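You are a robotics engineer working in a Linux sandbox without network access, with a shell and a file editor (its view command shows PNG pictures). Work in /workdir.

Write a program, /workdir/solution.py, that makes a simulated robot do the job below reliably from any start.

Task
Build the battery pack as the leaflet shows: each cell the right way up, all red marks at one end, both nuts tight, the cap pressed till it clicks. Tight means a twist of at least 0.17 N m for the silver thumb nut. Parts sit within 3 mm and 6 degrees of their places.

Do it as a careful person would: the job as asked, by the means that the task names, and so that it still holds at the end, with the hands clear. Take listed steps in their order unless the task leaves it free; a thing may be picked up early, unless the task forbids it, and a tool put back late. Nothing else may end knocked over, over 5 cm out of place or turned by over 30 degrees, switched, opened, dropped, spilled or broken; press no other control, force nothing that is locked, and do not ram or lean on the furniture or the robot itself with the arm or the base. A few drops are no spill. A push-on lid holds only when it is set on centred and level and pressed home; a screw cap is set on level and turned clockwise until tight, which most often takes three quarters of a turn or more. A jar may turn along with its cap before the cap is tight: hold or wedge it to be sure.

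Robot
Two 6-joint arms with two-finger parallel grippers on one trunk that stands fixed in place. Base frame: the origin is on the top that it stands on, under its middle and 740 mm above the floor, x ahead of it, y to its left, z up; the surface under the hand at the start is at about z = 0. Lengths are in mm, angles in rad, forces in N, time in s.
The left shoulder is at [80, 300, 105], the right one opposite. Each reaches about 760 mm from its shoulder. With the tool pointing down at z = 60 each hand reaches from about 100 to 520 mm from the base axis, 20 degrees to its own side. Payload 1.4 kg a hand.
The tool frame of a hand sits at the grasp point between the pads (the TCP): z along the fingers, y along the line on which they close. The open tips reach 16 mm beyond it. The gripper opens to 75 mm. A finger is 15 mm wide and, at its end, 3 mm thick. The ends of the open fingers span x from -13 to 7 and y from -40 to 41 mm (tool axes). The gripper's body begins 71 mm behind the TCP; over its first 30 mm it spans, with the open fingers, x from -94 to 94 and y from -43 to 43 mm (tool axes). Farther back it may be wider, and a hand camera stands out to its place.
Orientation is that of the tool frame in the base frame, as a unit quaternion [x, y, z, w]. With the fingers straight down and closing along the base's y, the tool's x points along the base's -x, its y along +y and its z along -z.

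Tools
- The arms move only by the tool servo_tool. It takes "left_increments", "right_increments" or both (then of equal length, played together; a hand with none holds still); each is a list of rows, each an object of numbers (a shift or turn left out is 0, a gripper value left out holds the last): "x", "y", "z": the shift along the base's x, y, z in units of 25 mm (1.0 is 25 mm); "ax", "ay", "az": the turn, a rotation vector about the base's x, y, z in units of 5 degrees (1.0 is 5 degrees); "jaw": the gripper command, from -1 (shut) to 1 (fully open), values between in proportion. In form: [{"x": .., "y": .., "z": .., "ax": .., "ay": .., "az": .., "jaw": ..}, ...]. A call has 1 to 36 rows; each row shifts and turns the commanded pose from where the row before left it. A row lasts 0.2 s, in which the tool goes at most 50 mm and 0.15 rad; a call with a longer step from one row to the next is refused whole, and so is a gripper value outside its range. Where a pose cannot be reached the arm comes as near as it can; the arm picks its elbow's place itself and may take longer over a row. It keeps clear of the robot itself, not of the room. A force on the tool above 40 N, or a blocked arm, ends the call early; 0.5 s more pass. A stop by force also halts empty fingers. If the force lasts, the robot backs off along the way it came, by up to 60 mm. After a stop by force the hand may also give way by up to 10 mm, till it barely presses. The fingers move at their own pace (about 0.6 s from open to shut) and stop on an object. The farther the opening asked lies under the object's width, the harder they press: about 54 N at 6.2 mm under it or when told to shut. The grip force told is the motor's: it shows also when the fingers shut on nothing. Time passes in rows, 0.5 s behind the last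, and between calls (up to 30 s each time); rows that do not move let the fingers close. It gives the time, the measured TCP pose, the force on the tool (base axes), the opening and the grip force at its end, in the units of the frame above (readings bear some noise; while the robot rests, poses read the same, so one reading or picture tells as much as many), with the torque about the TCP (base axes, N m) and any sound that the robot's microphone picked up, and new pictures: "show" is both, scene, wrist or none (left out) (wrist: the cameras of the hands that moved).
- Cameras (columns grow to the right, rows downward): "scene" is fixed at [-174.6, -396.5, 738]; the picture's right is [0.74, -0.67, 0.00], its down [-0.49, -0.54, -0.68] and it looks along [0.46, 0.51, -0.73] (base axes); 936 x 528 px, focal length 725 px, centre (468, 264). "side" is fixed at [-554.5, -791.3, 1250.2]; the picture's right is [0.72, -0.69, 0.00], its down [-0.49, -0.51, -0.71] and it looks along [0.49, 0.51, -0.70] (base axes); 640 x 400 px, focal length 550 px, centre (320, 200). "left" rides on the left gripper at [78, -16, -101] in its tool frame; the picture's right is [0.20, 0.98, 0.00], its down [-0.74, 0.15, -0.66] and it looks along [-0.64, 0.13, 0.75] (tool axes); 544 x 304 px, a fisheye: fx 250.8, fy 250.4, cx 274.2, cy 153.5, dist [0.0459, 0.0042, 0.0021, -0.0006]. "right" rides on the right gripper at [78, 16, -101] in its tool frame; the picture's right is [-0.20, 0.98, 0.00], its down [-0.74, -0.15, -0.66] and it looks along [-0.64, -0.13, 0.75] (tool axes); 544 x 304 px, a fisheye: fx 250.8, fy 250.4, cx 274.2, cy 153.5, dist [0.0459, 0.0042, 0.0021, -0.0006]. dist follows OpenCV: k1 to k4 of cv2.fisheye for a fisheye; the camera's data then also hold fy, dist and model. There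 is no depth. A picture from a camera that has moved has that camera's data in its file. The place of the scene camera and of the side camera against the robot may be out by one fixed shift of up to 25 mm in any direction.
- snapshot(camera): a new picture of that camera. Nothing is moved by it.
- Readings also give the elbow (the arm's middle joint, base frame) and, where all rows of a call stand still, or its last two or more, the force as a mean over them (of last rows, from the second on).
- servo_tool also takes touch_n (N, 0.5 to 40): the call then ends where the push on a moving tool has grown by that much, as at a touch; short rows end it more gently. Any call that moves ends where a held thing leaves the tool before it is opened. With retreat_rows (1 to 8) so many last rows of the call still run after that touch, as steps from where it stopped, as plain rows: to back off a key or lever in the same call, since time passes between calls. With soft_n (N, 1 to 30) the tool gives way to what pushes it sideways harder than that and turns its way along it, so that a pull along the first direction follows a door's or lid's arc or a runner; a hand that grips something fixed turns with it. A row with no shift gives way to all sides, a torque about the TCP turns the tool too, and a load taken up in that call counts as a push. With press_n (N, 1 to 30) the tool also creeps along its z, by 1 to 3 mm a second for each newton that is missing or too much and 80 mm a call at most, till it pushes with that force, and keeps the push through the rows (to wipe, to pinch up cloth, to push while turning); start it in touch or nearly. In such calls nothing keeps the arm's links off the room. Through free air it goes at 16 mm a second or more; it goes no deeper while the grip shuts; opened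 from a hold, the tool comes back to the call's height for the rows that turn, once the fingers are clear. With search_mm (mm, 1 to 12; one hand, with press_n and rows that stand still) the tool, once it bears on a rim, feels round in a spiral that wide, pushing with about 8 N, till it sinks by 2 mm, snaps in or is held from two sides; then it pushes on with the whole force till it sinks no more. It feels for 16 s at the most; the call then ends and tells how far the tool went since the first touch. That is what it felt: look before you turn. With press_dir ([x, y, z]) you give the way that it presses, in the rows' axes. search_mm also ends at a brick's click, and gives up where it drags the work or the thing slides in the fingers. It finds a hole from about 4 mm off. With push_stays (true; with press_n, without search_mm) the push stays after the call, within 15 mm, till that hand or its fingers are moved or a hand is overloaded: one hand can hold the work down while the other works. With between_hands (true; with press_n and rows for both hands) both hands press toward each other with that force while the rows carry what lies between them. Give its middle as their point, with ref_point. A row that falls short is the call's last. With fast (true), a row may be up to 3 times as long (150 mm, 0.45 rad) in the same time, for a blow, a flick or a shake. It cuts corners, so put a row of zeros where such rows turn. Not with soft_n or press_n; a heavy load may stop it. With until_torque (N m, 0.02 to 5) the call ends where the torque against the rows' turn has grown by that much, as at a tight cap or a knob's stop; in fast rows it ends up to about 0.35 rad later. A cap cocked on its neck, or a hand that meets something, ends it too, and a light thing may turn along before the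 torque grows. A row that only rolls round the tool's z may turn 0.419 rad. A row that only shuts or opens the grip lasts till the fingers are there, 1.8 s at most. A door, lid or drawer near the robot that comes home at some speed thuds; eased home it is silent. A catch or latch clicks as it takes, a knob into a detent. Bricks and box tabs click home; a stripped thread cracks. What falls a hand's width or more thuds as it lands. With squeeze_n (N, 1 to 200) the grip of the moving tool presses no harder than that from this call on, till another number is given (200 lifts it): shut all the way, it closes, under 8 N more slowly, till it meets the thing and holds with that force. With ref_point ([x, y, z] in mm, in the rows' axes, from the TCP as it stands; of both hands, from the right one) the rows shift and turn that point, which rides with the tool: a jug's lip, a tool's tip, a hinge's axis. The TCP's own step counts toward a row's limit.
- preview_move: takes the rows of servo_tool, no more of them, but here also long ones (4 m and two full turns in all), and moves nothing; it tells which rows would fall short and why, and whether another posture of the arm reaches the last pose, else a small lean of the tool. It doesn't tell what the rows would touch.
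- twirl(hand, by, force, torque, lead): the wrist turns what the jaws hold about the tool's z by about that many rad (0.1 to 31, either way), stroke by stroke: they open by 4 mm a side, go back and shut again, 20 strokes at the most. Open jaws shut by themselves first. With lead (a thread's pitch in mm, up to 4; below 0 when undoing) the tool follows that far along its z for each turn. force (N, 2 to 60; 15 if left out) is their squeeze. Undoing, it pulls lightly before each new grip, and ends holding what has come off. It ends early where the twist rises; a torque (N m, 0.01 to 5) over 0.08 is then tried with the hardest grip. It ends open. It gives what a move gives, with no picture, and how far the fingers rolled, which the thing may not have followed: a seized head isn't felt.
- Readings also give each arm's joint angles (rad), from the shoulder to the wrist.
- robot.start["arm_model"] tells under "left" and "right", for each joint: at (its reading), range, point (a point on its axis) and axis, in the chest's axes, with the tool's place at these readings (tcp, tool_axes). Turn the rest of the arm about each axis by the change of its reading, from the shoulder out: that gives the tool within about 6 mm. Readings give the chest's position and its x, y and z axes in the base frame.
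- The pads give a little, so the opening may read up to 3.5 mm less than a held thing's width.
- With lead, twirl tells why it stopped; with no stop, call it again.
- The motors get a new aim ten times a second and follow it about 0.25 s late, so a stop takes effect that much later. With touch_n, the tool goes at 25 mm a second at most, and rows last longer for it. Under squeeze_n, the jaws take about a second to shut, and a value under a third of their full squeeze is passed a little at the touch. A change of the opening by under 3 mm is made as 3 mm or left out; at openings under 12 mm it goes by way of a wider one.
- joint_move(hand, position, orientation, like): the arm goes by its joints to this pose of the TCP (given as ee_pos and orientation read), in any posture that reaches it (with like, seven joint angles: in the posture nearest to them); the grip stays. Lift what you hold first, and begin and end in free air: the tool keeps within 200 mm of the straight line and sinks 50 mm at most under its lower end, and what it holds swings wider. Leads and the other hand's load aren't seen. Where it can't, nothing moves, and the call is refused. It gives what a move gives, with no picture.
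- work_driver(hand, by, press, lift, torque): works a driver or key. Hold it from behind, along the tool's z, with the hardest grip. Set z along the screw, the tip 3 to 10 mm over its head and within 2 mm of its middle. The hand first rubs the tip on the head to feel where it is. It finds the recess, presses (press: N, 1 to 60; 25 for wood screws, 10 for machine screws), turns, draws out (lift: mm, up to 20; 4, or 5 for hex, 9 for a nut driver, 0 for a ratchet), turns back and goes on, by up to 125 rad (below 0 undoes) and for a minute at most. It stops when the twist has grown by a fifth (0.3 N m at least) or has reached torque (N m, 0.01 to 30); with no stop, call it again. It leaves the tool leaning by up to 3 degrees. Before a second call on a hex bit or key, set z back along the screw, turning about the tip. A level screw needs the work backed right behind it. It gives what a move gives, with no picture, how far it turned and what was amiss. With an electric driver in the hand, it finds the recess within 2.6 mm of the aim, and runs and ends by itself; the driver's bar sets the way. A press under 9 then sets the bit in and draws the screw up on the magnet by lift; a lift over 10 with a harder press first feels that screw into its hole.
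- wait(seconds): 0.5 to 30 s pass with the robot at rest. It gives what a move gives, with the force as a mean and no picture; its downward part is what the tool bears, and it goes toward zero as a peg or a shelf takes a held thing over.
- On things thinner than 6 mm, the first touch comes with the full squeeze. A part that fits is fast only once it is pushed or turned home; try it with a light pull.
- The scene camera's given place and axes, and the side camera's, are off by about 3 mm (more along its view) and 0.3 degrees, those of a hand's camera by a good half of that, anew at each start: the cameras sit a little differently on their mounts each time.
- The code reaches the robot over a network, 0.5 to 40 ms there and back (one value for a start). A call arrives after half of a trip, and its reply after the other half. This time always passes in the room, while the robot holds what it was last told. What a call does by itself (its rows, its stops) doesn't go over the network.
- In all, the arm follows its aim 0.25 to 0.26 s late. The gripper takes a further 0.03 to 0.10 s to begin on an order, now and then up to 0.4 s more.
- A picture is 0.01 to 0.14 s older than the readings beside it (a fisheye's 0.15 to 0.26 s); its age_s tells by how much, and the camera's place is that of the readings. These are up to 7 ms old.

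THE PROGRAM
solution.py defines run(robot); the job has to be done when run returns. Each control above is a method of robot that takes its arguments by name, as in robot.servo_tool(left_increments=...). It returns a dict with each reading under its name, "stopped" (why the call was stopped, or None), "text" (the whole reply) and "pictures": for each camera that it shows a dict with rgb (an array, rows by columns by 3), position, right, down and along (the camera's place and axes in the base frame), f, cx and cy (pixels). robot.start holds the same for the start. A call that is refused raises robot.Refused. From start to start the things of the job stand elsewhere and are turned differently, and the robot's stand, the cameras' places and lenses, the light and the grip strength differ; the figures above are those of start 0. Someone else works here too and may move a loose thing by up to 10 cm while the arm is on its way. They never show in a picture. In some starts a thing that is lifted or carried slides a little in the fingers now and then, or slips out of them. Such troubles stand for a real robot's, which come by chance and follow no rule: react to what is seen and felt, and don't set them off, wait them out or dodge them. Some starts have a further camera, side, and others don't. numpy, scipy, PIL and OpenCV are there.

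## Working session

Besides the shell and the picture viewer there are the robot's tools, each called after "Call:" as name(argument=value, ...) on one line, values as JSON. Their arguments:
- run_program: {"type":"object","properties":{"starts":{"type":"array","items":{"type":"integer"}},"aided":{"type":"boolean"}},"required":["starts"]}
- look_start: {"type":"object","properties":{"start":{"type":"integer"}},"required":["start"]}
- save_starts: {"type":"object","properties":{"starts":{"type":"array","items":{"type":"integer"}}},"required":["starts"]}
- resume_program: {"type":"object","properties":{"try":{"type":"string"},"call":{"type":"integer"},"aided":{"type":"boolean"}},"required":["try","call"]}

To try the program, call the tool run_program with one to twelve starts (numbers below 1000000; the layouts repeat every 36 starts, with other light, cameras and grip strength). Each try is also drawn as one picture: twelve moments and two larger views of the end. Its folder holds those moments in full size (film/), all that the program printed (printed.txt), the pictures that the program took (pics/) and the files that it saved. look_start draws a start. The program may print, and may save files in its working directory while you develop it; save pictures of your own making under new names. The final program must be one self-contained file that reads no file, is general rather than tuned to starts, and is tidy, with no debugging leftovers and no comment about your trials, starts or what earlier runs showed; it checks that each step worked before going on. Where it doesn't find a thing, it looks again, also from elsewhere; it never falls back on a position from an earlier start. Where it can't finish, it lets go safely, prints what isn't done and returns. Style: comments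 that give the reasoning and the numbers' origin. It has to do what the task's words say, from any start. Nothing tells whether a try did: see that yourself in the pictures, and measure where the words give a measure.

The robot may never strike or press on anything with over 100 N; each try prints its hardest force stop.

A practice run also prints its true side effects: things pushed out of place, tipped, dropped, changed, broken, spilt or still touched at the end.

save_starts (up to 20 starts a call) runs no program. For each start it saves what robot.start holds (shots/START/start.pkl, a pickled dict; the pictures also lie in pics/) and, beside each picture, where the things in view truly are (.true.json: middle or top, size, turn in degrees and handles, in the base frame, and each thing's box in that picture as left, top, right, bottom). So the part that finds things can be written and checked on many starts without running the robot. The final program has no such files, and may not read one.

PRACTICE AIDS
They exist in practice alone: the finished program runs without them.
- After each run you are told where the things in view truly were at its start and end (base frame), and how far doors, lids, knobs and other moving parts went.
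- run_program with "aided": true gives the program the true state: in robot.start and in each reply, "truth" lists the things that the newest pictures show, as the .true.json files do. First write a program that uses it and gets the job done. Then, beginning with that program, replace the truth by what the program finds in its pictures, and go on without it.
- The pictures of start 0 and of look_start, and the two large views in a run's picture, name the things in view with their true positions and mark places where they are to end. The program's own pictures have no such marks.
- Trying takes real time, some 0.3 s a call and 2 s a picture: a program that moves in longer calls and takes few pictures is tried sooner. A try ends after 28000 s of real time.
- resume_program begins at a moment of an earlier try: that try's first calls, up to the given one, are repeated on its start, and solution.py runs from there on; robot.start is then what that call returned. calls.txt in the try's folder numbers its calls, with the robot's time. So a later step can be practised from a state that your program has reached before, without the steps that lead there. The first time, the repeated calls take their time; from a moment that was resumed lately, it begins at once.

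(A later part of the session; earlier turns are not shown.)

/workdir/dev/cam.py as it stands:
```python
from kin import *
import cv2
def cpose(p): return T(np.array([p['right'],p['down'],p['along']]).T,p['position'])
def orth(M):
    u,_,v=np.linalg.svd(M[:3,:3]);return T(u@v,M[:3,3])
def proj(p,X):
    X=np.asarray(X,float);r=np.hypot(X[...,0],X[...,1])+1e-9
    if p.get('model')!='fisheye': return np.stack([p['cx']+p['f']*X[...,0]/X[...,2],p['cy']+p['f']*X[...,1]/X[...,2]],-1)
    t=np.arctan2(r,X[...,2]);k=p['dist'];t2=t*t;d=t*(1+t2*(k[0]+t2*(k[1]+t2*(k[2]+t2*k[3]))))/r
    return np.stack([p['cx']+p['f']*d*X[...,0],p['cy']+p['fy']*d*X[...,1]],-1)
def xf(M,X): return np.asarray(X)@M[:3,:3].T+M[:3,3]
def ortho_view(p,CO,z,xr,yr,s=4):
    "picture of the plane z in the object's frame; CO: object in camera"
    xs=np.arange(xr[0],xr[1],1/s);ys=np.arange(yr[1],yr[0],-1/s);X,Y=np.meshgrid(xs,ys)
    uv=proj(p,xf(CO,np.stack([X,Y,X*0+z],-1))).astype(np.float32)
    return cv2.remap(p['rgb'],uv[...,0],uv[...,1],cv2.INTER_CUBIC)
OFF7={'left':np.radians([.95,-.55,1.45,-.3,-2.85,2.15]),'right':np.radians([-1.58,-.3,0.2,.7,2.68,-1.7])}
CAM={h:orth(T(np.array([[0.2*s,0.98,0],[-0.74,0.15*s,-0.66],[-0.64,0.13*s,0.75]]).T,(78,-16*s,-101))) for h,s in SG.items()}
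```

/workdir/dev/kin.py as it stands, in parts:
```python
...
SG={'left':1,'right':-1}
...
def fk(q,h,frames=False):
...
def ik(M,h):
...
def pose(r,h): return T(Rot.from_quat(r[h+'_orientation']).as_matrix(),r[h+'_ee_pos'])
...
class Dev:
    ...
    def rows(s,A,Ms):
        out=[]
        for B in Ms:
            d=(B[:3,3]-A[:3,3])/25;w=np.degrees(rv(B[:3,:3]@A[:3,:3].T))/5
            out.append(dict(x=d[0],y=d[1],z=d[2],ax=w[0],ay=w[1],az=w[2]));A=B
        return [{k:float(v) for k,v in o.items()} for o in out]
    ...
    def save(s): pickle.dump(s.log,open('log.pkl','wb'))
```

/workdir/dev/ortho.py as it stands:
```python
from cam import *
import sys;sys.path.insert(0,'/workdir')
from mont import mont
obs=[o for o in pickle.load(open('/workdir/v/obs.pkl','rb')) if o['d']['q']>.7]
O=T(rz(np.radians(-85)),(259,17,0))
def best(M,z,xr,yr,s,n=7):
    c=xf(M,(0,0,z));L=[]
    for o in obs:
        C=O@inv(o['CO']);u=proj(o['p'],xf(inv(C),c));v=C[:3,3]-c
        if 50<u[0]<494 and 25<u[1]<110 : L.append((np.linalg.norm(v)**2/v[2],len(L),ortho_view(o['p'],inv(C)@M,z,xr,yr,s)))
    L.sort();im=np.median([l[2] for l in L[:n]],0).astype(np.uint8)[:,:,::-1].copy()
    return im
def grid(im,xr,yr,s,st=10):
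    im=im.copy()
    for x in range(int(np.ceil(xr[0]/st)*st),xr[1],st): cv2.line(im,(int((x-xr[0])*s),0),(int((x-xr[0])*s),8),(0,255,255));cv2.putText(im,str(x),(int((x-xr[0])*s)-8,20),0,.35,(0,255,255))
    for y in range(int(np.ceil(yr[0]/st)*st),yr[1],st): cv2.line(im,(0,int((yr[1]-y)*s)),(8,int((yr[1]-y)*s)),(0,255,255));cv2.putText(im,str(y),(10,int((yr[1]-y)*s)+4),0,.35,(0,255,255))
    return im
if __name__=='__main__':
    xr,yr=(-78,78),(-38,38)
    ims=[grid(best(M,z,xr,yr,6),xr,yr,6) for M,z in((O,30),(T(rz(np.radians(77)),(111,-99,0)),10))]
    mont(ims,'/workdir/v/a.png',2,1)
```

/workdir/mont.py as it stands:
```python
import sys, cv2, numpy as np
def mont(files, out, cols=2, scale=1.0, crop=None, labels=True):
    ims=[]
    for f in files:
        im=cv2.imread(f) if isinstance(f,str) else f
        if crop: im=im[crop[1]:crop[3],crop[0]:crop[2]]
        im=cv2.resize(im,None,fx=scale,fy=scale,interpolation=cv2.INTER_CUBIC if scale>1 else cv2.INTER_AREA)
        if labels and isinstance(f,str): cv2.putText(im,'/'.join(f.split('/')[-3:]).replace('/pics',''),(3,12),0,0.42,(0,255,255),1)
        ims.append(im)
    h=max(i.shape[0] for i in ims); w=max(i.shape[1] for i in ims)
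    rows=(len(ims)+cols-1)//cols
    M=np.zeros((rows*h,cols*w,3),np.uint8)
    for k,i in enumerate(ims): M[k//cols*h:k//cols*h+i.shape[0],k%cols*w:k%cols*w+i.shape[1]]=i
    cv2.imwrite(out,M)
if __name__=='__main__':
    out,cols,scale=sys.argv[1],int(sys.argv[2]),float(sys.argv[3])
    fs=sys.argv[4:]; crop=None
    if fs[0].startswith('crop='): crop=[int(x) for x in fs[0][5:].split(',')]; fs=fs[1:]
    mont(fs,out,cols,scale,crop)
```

View /workdir/v/a.png

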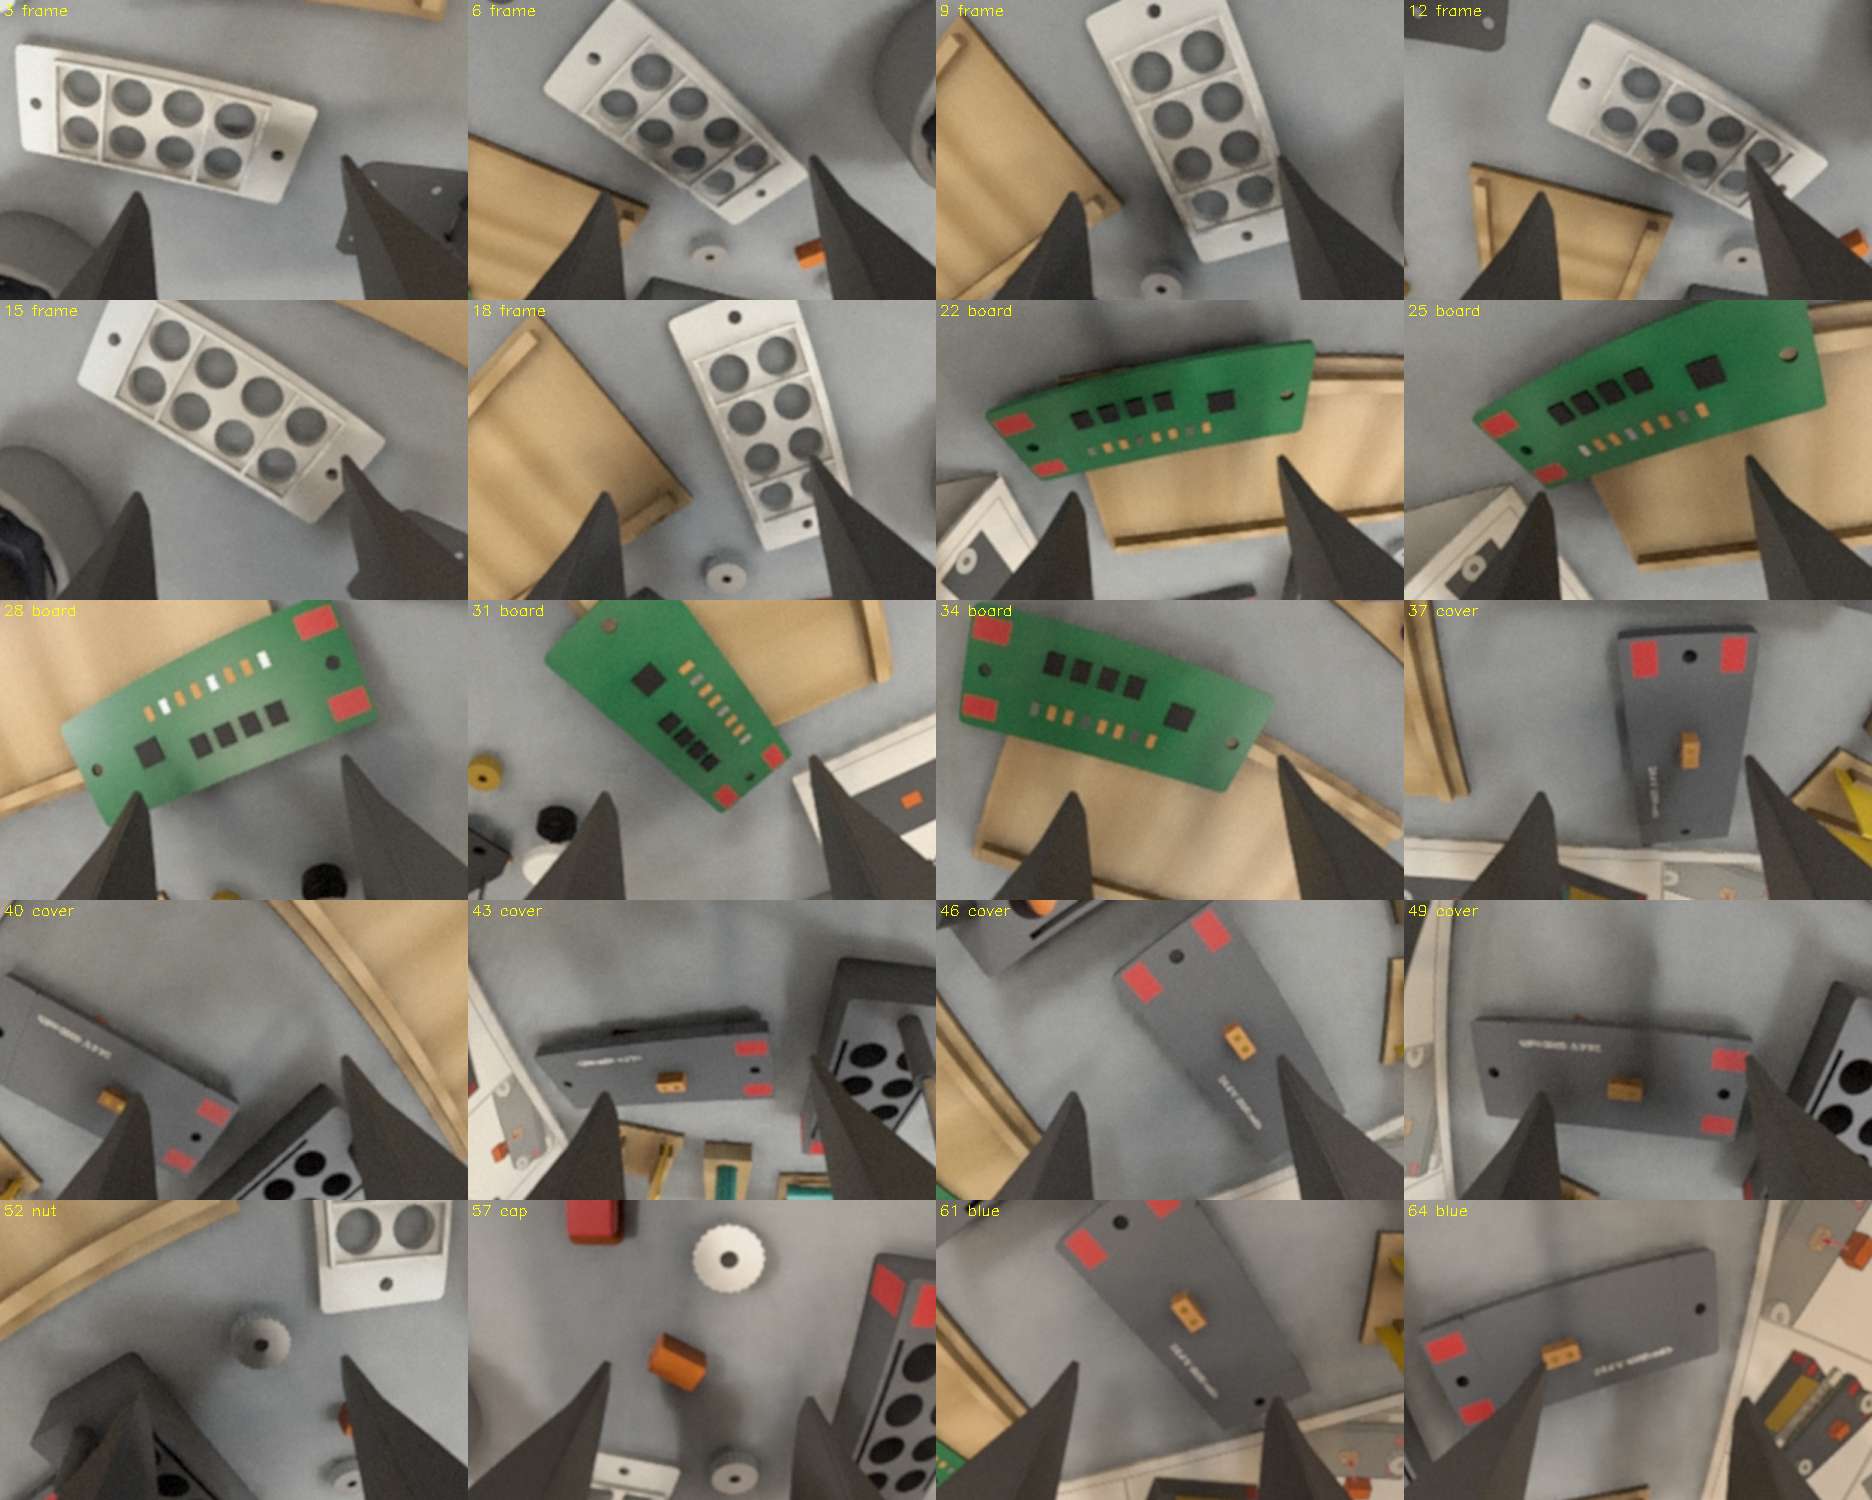

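View /workdir/v/b.png

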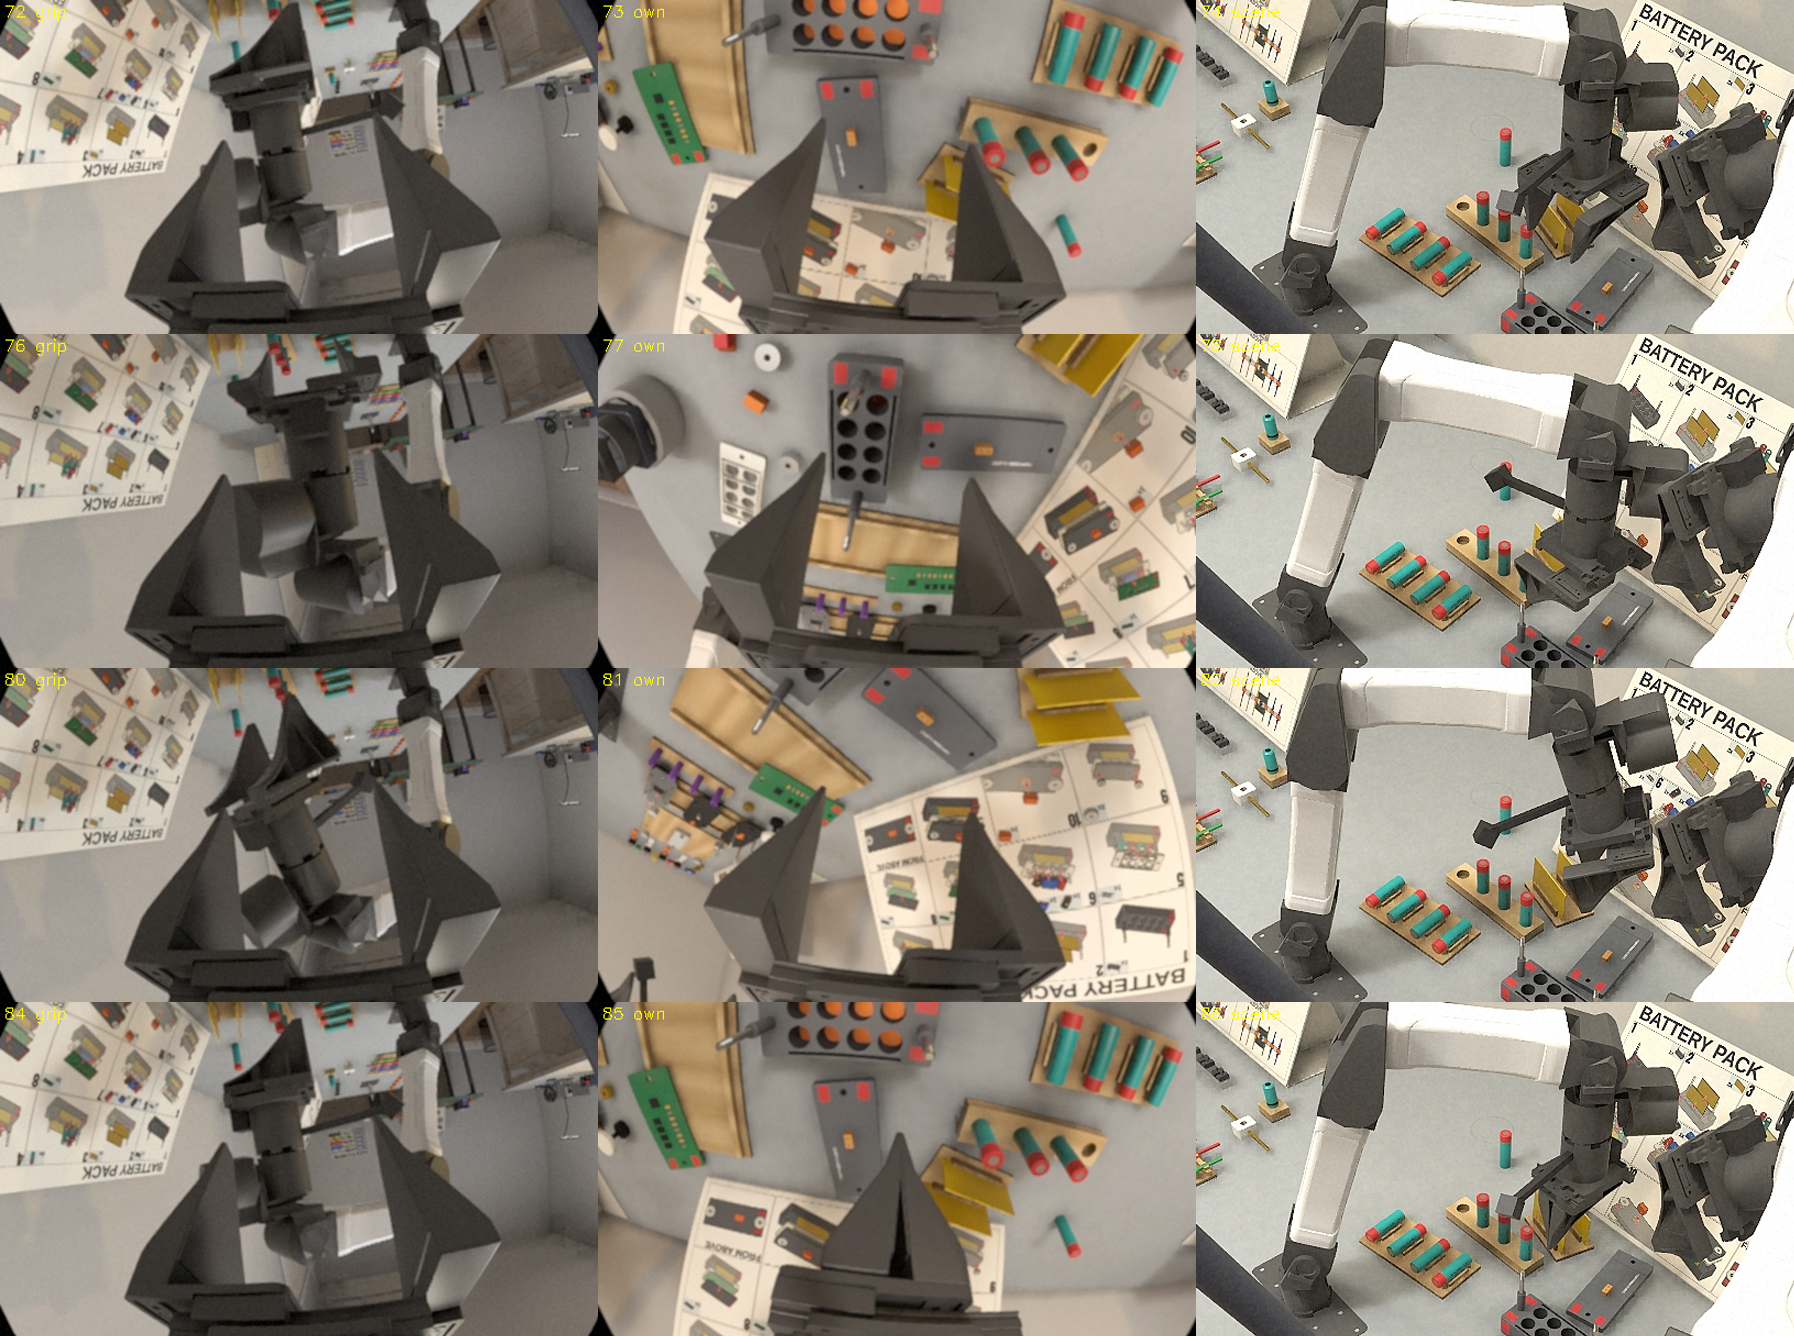

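```bash
cd /workdir/dev; python3 - <<'E'
from ortho import *
log=pickle.load(open('/workdir/runs/006_start7/log.pkl','rb'))
def true(r,h): return fk(ik(pose(r,h),h)+OFF7[h],h)
def tcam(r,h): return true(r,h)@inv(pose(r,h))@orth(cpose(r['pictures'][h]))
ims=[]
XZ=T(np.array([[1,0,0],[0,0,-1],[0,1,0.]]).T);YZ=T(np.array([[0,1,0],[0,0,-1],[-1,0,0.]]).T)
xr,yr=(-130,110),(-30,200)
for i,B,z in((84,XZ,0),(72,XZ,-40),(76,YZ,44),(88,YZ,44)):
    r=log[i][1];im=ortho_view(r['pictures']['right'],inv(tcam(r,'right'))@true(r,'left')@B,z,xr,yr,3.5)[:,:,::-1]
    ims.append(grid((255*(im/255.)**0.6).astype(np.uint8),xr,yr,3.5,20));print(i,(inv(true(r,'left'))@tcam(r,'right'))[:3,3])
mont(ims,'/workdir/v/a.png',2,1)
E
```

```text
84 [   7.42 -317.21 -143.19]
72 [   7.6  -316.92 -137.44]
76 [-304.74   -7.08 -145.25]
88 [-304.76   -5.05 -145.74]
```

View /workdir/v/a.png

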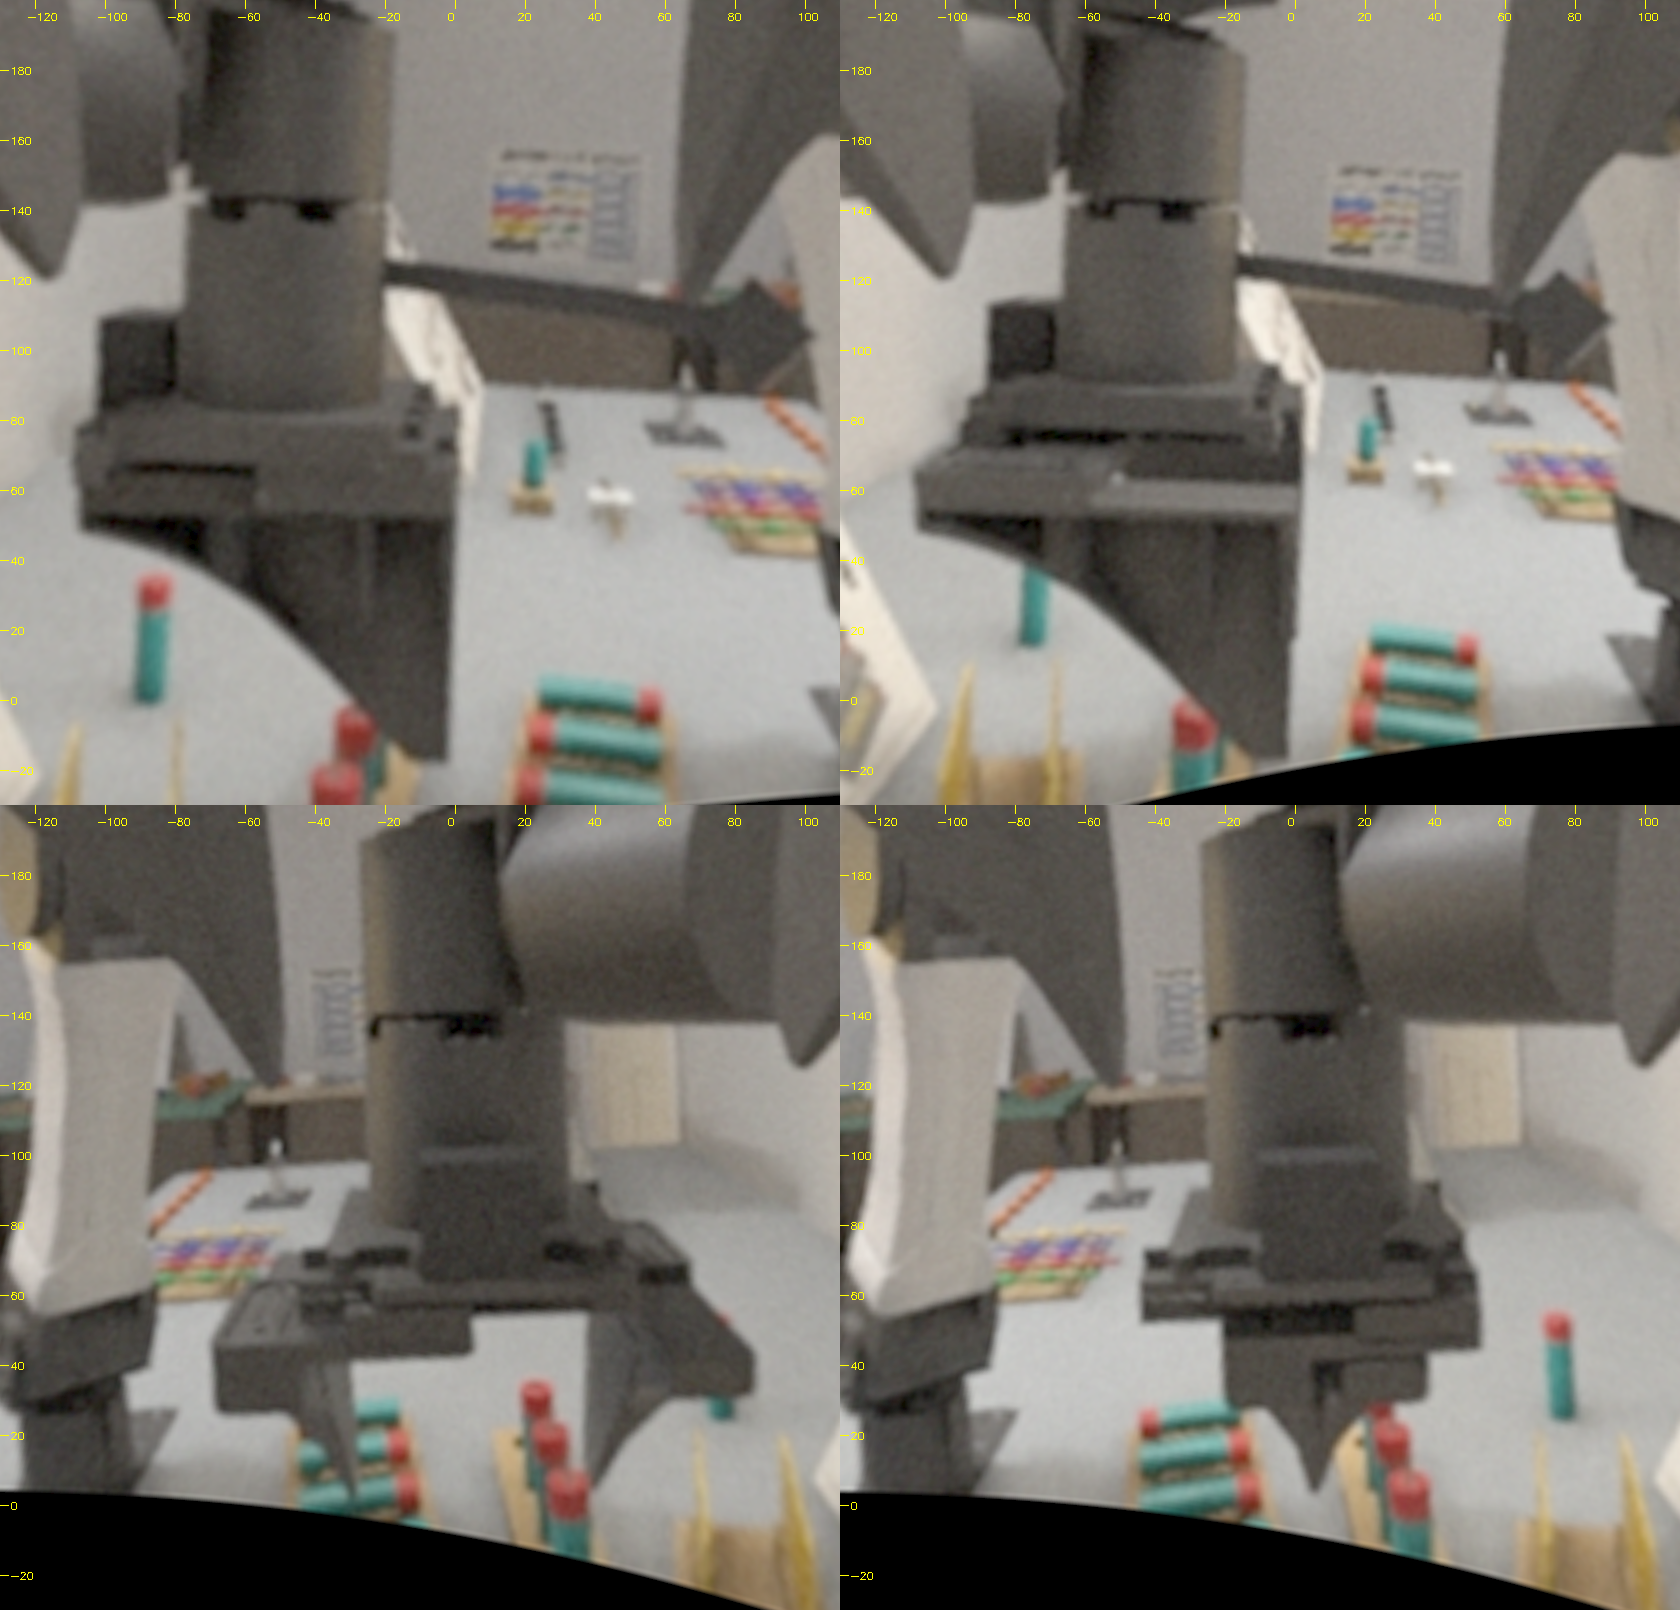

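```bash
cd /workdir
cd dev; python3 - <<'E'
from cam import *
from scipy.optimize import least_squares
for h in SG:
  for s,e in((0.0,0.1),(0.3,-0.25),(-0.3,0.4)):
    for sg in(1,-1):
        f=lambda x:(fk([0,s,e,1.45,x[0],x[1]],h)@CAM[h])[:2,2]
        x=least_squares(f,[.7*sg,1.5*sg*-1]).x;q=[0,s,e,1.45,*x]
        print(h,s,e,x,(fk(q,h)@CAM[h])[:3,3],fk(q,h)[:3,3],(fk(q,h)@CAM[h])[:3,1])
E
python3 - <<'E'
import json,glob
for s in range(36):
    T=json.load(open(f'/workdir/shots/{s}/pics/000_side.true.json'))['things']
    c=[t for t in T if 'teal' in t['name']];p=[t for t in T if 'yellow' in t['name']]
    print(s,'loose',[(t['centre'],t['tilt']) for t in c if t['centre'][2] not in(39,15)],'rack',[(t['centre'][:2],t['tilt']) for t in c if t['centre'][2]==39][::2],'ly',[t['centre'][:2] for t in c if t['centre'][2]==15][::3],[(t['centre'][:2],t['yaw']) for t in p][1:])
E
```

```text
left 0.0 0.1 [-0.72 -1.4 ] [325.87 164.41 361.74] [325.91 158.01 233.29] [-0.02  1.   -0.  ]
left 0.0 0.1 [0.72 1.8 ] [343.19 435.17 361.74] [343.46 441.57 233.29] [-0.02 -1.    0.  ]
left 0.3 -0.25 [-0.71 -1.48] [413.32 164.33 362.56] [413.72 157.94 234.11] [-0.08  1.   -0.  ]
left 0.3 -0.25 [0.71 1.88] [430.58 434.26 362.56] [431.22 440.63 234.11] [-0.08 -1.    0.  ]
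left -0.3 0.4 [-0.72 -1.4 ] [247.86 164.41 349.95] [247.89 158.01 221.5 ] [-0.02  1.   -0.  ]
left -0.3 0.4 [0.72 1.8 ] [265.18 435.17 349.95] [265.44 441.57 221.5 ] [-0.02 -1.    0.  ]
right 0.0 0.1 [-0.72 -1.8 ] [ 343.19 -435.17  361.74] [ 343.46 -441.57  233.29] [-0.02  1.    0.  ]
right 0.0 0.1 [0.72 1.4 ] [ 325.87 -164.41  361.74] [ 325.91 -158.01  233.29] [-0.02 -1.   -0.  ]
right 0.3 -0.25 [-0.71 -1.88] [ 430.58 -434.26  362.56] [ 431.22 -440.63  234.11] [-0.08  1.    0.  ]
right 0.3 -0.25 [0.71 1.48] [ 413.32 -164.33  362.56] [ 413.72 -157.94  234.11] [-0.08 -1.   -0.  ]
right -0.3 0.4 [-0.72 -1.8 ] [ 265.18 -435.17  349.95] [ 265.44 -441.57  221.5 ] [-0.02  1.    0.  ]
right -0.3 0.4 [0.72 1.4 ] [ 247.86 -164.41  349.95] [ 247.89 -158.01  221.5 ] [-0.02 -1.   -0.  ]
0 loose [([263.0, 347.0, 33.0], 0)] rack [([308.0, 136.0], 0), ([308.0, 46.0], 0)] ly [[200.0, 256.0], [209.0, 121.0]] [([440.0, 253.0], -83.0)]
1 loose [([226.0, 343.0, 33.0], 0)] rack [([335.0, 249.0], 0), ([353.0, 161.0], 0)] ly [[244.0, 260.0], [227.0, 126.0]] [([473.0, 227.0], -102.0)]
2 loose [([504.0, 289.0, 33.0], 0)] rack [([356.0, 189.0], 0), ([353.0, 100.0], 0)] ly [[256.0, 232.0], [255.0, 97.0]] [([485.0, 122.0], -76.0)]
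3 loose [([375.0, 217.0, 33.0], 0)] rack [([365.0, 107.0], 0), ([365.0, 17.0], 0)] ly [[281.0, 193.0], [238.0, 65.0]] [([469.0, 80.0], -71.0)]
4 loose [([490.0, 267.0, 33.0], 0)] rack [([322.0, 254.0], 0), ([295.0, 168.0], 0)] ly [[182.0, 274.0], [210.0, 141.0]] [([444.0, 184.0], -72.0)]
5 loose [([295.0, 278.0, 33.0], 0)] rack [([348.0, 181.0], 0), ([359.0, 91.0], 0)] ly [[238.0, 229.0], [228.0, 95.0]] [([460.0, 209.0], -78.0)]
6 loose [([336.0, 221.0, 33.0], 0)] rack [([351.0, 68.0], 0), ([349.0, -22.0], 0)] ly [[255.0, 154.0], [255.0, 19.0]] [([453.0, 95.0], -78.0)]
7 loose [([455.0, 335.0, 33.0], 0)] rack [([329.0, 242.0], 0), ([332.0, 152.0], 0)] ly [[218.0, 335.0], [237.0, 201.0]] [([432.0, 161.0], -105.0)]
8 loose [([208.0, 654.0, 33.0], 0)] rack [([364.0, 526.0], 0), ([375.0, 437.0], 0)] ly [[236.0, 546.0], [246.0, 412.0]] [([478.0, 502.0], -87.0)]
9 loose [([374.0, 237.0, 33.0], 0)] rack [([343.0, 127.0], 0), ([325.0, 39.0], 0)] ly [[220.0, 144.0], [149.0, 30.0]] [([471.0, 86.0], -86.0)]
10 loose [([367.0, 290.0, 33.0], 0)] rack [([336.0, 191.0], 0), ([339.0, 101.0], 0)] ly [[228.0, 291.0], [226.0, 156.0]] [([490.0, 196.0], -89.0)]
11 loose [([507.0, 414.0, 33.0], 0), ([328.0, 363.0, 33.0], 0)] rack [([382.0, 279.0], 0)] ly [[225.0, 341.0], [204.0, 208.0]] [([499.0, 315.0], -91.0)]
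12 loose [([373.0, 219.0, 33.0], 0)] rack [([311.0, 86.0], 0), ([308.0, -4.0], 0)] ly [[154.0, 134.0], [149.0, -1.0]] [([454.0, 87.0], -86.0)]
13 loose [([318.0, 371.0, 33.0], 0)] rack [([372.0, 345.0], 0), ([377.0, 255.0], 0)] ly [[229.0, 374.0], [246.0, 240.0]] [([493.0, 242.0], -86.0)]
14 loose [([169.0, 318.0, 33.0], 0)] rack [([350.0, 193.0], 0), ([377.0, 107.0], 0)] ly [[233.0, 237.0], [238.0, 102.0]] [([476.0, 185.0], -90.0)]
15 loose [([401.0, 319.0, 33.0], 0)] rack [([290.0, 189.0], 0), ([270.0, 102.0], 0)] ly [[178.0, 210.0], [170.0, 75.0]] [([439.0, 143.0], -99.0)]
16 loose [([405.0, 450.0, 33.0], 0)] rack [([378.0, 297.0], 0), ([365.0, 208.0], 0)] ly [[267.0, 344.0], [253.0, 209.0]] [([486.0, 271.0], -91.0)]
17 loose [([319.0, 204.0, 33.0], 0)] rack [([350.0, 103.0], 0), ([335.0, 14.0], 0)] ly [[214.0, 153.0], [217.0, 18.0]] [([463.0, 64.0], -83.0)]
18 loose [([268.0, 339.0, 33.0], 0)] rack [([373.0, 244.0], 0), ([371.0, 154.0], 0)] ly [[285.0, 245.0], [277.0, 110.0]] [([472.0, 162.0], -94.0)]
19 loose [([383.0, 310.0, 33.0], 0)] rack [([357.0, 214.0], 0), ([363.0, 124.0], 0)] ly [[265.0, 288.0], [246.0, 154.0]] [([475.0, 226.0], -90.0)]
20 loose [([292.0, 322.0, 33.0], 0)] rack [([346.0, 211.0], 0), ([368.0, 124.0], 0)] ly [[235.0, 252.0], [238.0, 117.0]] [([478.0, 225.0], -102.0)]
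21 loose [([427.0, 207.0, 33.0], 0)] rack [([365.0, 157.0], 0), ([365.0, 67.0], 0)] ly [[244.0, 209.0], [285.0, 81.0]] [([475.0, 122.0], -79.0)]
22 loose [([414.0, 217.0, 33.0], 0)] rack [([361.0, 148.0], 0), ([353.0, 59.0], 0)] ly [[261.0, 232.0], [255.0, 97.0]] [([499.0, 146.0], -87.0)]
23 loose [([448.0, 372.0, 33.0], 0)] rack [([312.0, 358.0], 0), ([310.0, 268.0], 0)] ly [[223.0, 343.0], [206.0, 209.0]] [([468.0, 271.0], -93.0)]
24 loose [([312.0, 335.0, 33.0], 0)] rack [([381.0, 258.0], 0), ([374.0, 169.0], 0)] ly [[227.0, 338.0], [196.0, 207.0]] [([488.0, 267.0], -80.0)]
25 loose [([270.0, 487.0, 33.0], 0), ([322.0, 350.0, 33.0], 0)] rack [([377.0, 254.0], 0)] ly [[238.0, 375.0], [189.0, 249.0]] [([487.0, 306.0], -85.0)]
26 loose [([389.0, 347.0, 33.0], 0)] rack [([301.0, 164.0], 0), ([279.0, 76.0], 0)] ly [[149.0, 225.0], [131.0, 91.0]] [([479.0, 211.0], -116.0)]
27 loose [([421.0, 296.0, 33.0], 0)] rack [([365.0, 207.0], 0), ([365.0, 117.0], 0)] ly [[252.0, 286.0], [282.0, 154.0]] [([458.0, 202.0], -90.0)]
28 loose [([398.0, 296.0, 33.0], 0)] rack [([362.0, 263.0], 0), ([364.0, 173.0], 0)] ly [[273.0, 306.0], [259.0, 171.0]] [([485.0, 264.0], -80.0)]
29 loose [([472.0, 285.0, 33.0], 0)] rack [([338.0, 200.0], 0), ([338.0, 110.0], 0)] ly [[227.0, 313.0], [220.0, 178.0]] [([433.0, 234.0], -93.0)]
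30 loose [([359.0, 293.0, 33.0], 0)] rack [([370.0, 185.0], 0), ([369.0, 95.0], 0)] ly [[183.0, 239.0], [250.0, 122.0]] [([497.0, 199.0], -94.0)]
31 loose [([352.0, 459.0, 33.0], 0)] rack [([350.0, 343.0], 0), ([348.0, 253.0], 0)] ly [[230.0, 359.0], [234.0, 224.0]] [([483.0, 281.0], -98.0)]
32 loose [([417.0, 171.0, 33.0], 0)] rack [([335.0, 91.0], 0), ([304.0, 6.0], 0)] ly [[196.0, 121.0], [136.0, 1.0]] [([474.0, 86.0], -89.0)]
33 loose [([325.0, 242.0, 33.0], 0)] rack [([360.0, 124.0], 0), ([349.0, 35.0], 0)] ly [[187.0, 138.0], [215.0, 6.0]] [([463.0, 91.0], -95.0)]
34 loose [([304.0, 357.0, 33.0], 0), ([329.0, 111.0, 33.0], 0)] rack [([368.0, 151.0], 0)] ly [[255.0, 277.0], [248.0, 142.0]] [([476.0, 203.0], -103.0)]
35 loose [([406.0, 210.0, 33.0], 0), ([320.0, 127.0, 33.0], 0)] rack [([365.0, 62.0], 0)] ly [[255.0, 154.0], [255.0, 19.0]] [([465.0, 74.0], -99.0)]
```

```bash
cd /workdir; cat > solution.py <<'E'
import sys; sys.path.insert(0,'/workdir/dev')
from cam import *
def run(robot):
    d=Dev(robot)
    def both(Q,**k):
        A={h:ik(d.cmd[h],h) for h in SG}
        for n in range(2,80):
            R={h:d.rows(d.cmd[h],[fk(A[h]+(Q[h]-A[h])*(i+1)/n,h) for i in range(n)]) for h in SG}
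            if all(np.linalg.norm([r['x'],r['y'],r['z']])*25<48 and np.linalg.norm([r['ax'],r['ay'],r['az']])*5<8.4 for h in SG for r in R[h]): break
        for h in SG: R[h]+=[dict(x=0.)]*1;R[h][0]['jaw']=-1;d.cmd[h]=fk(Q[h],h)
        r=robot.servo_tool(left_increments=R['left'],right_increments=R['right'],**k);d.log.append(('s',r))
        if r['stopped'] or 'reach' in r['text']: print(r['text'])
    both({h:np.array([0,0.2,-0.35,1.45,0,0]) for h in SG})
    for sg,As in((-1,(10,35,62,-15,-42)),(1,(-62,-35,-10,15,42))):
        for i,a in enumerate(As):
            s,e=((0.25,-0.2),(-0.1,0.2))[i%2]
            both({h:np.array([np.radians(a),s,e,1.45,.72*sg,1.6*sg+.2*SG[h]]) for h in SG},show='wrist')
    d.save()
E
```

```text
(no output)
```

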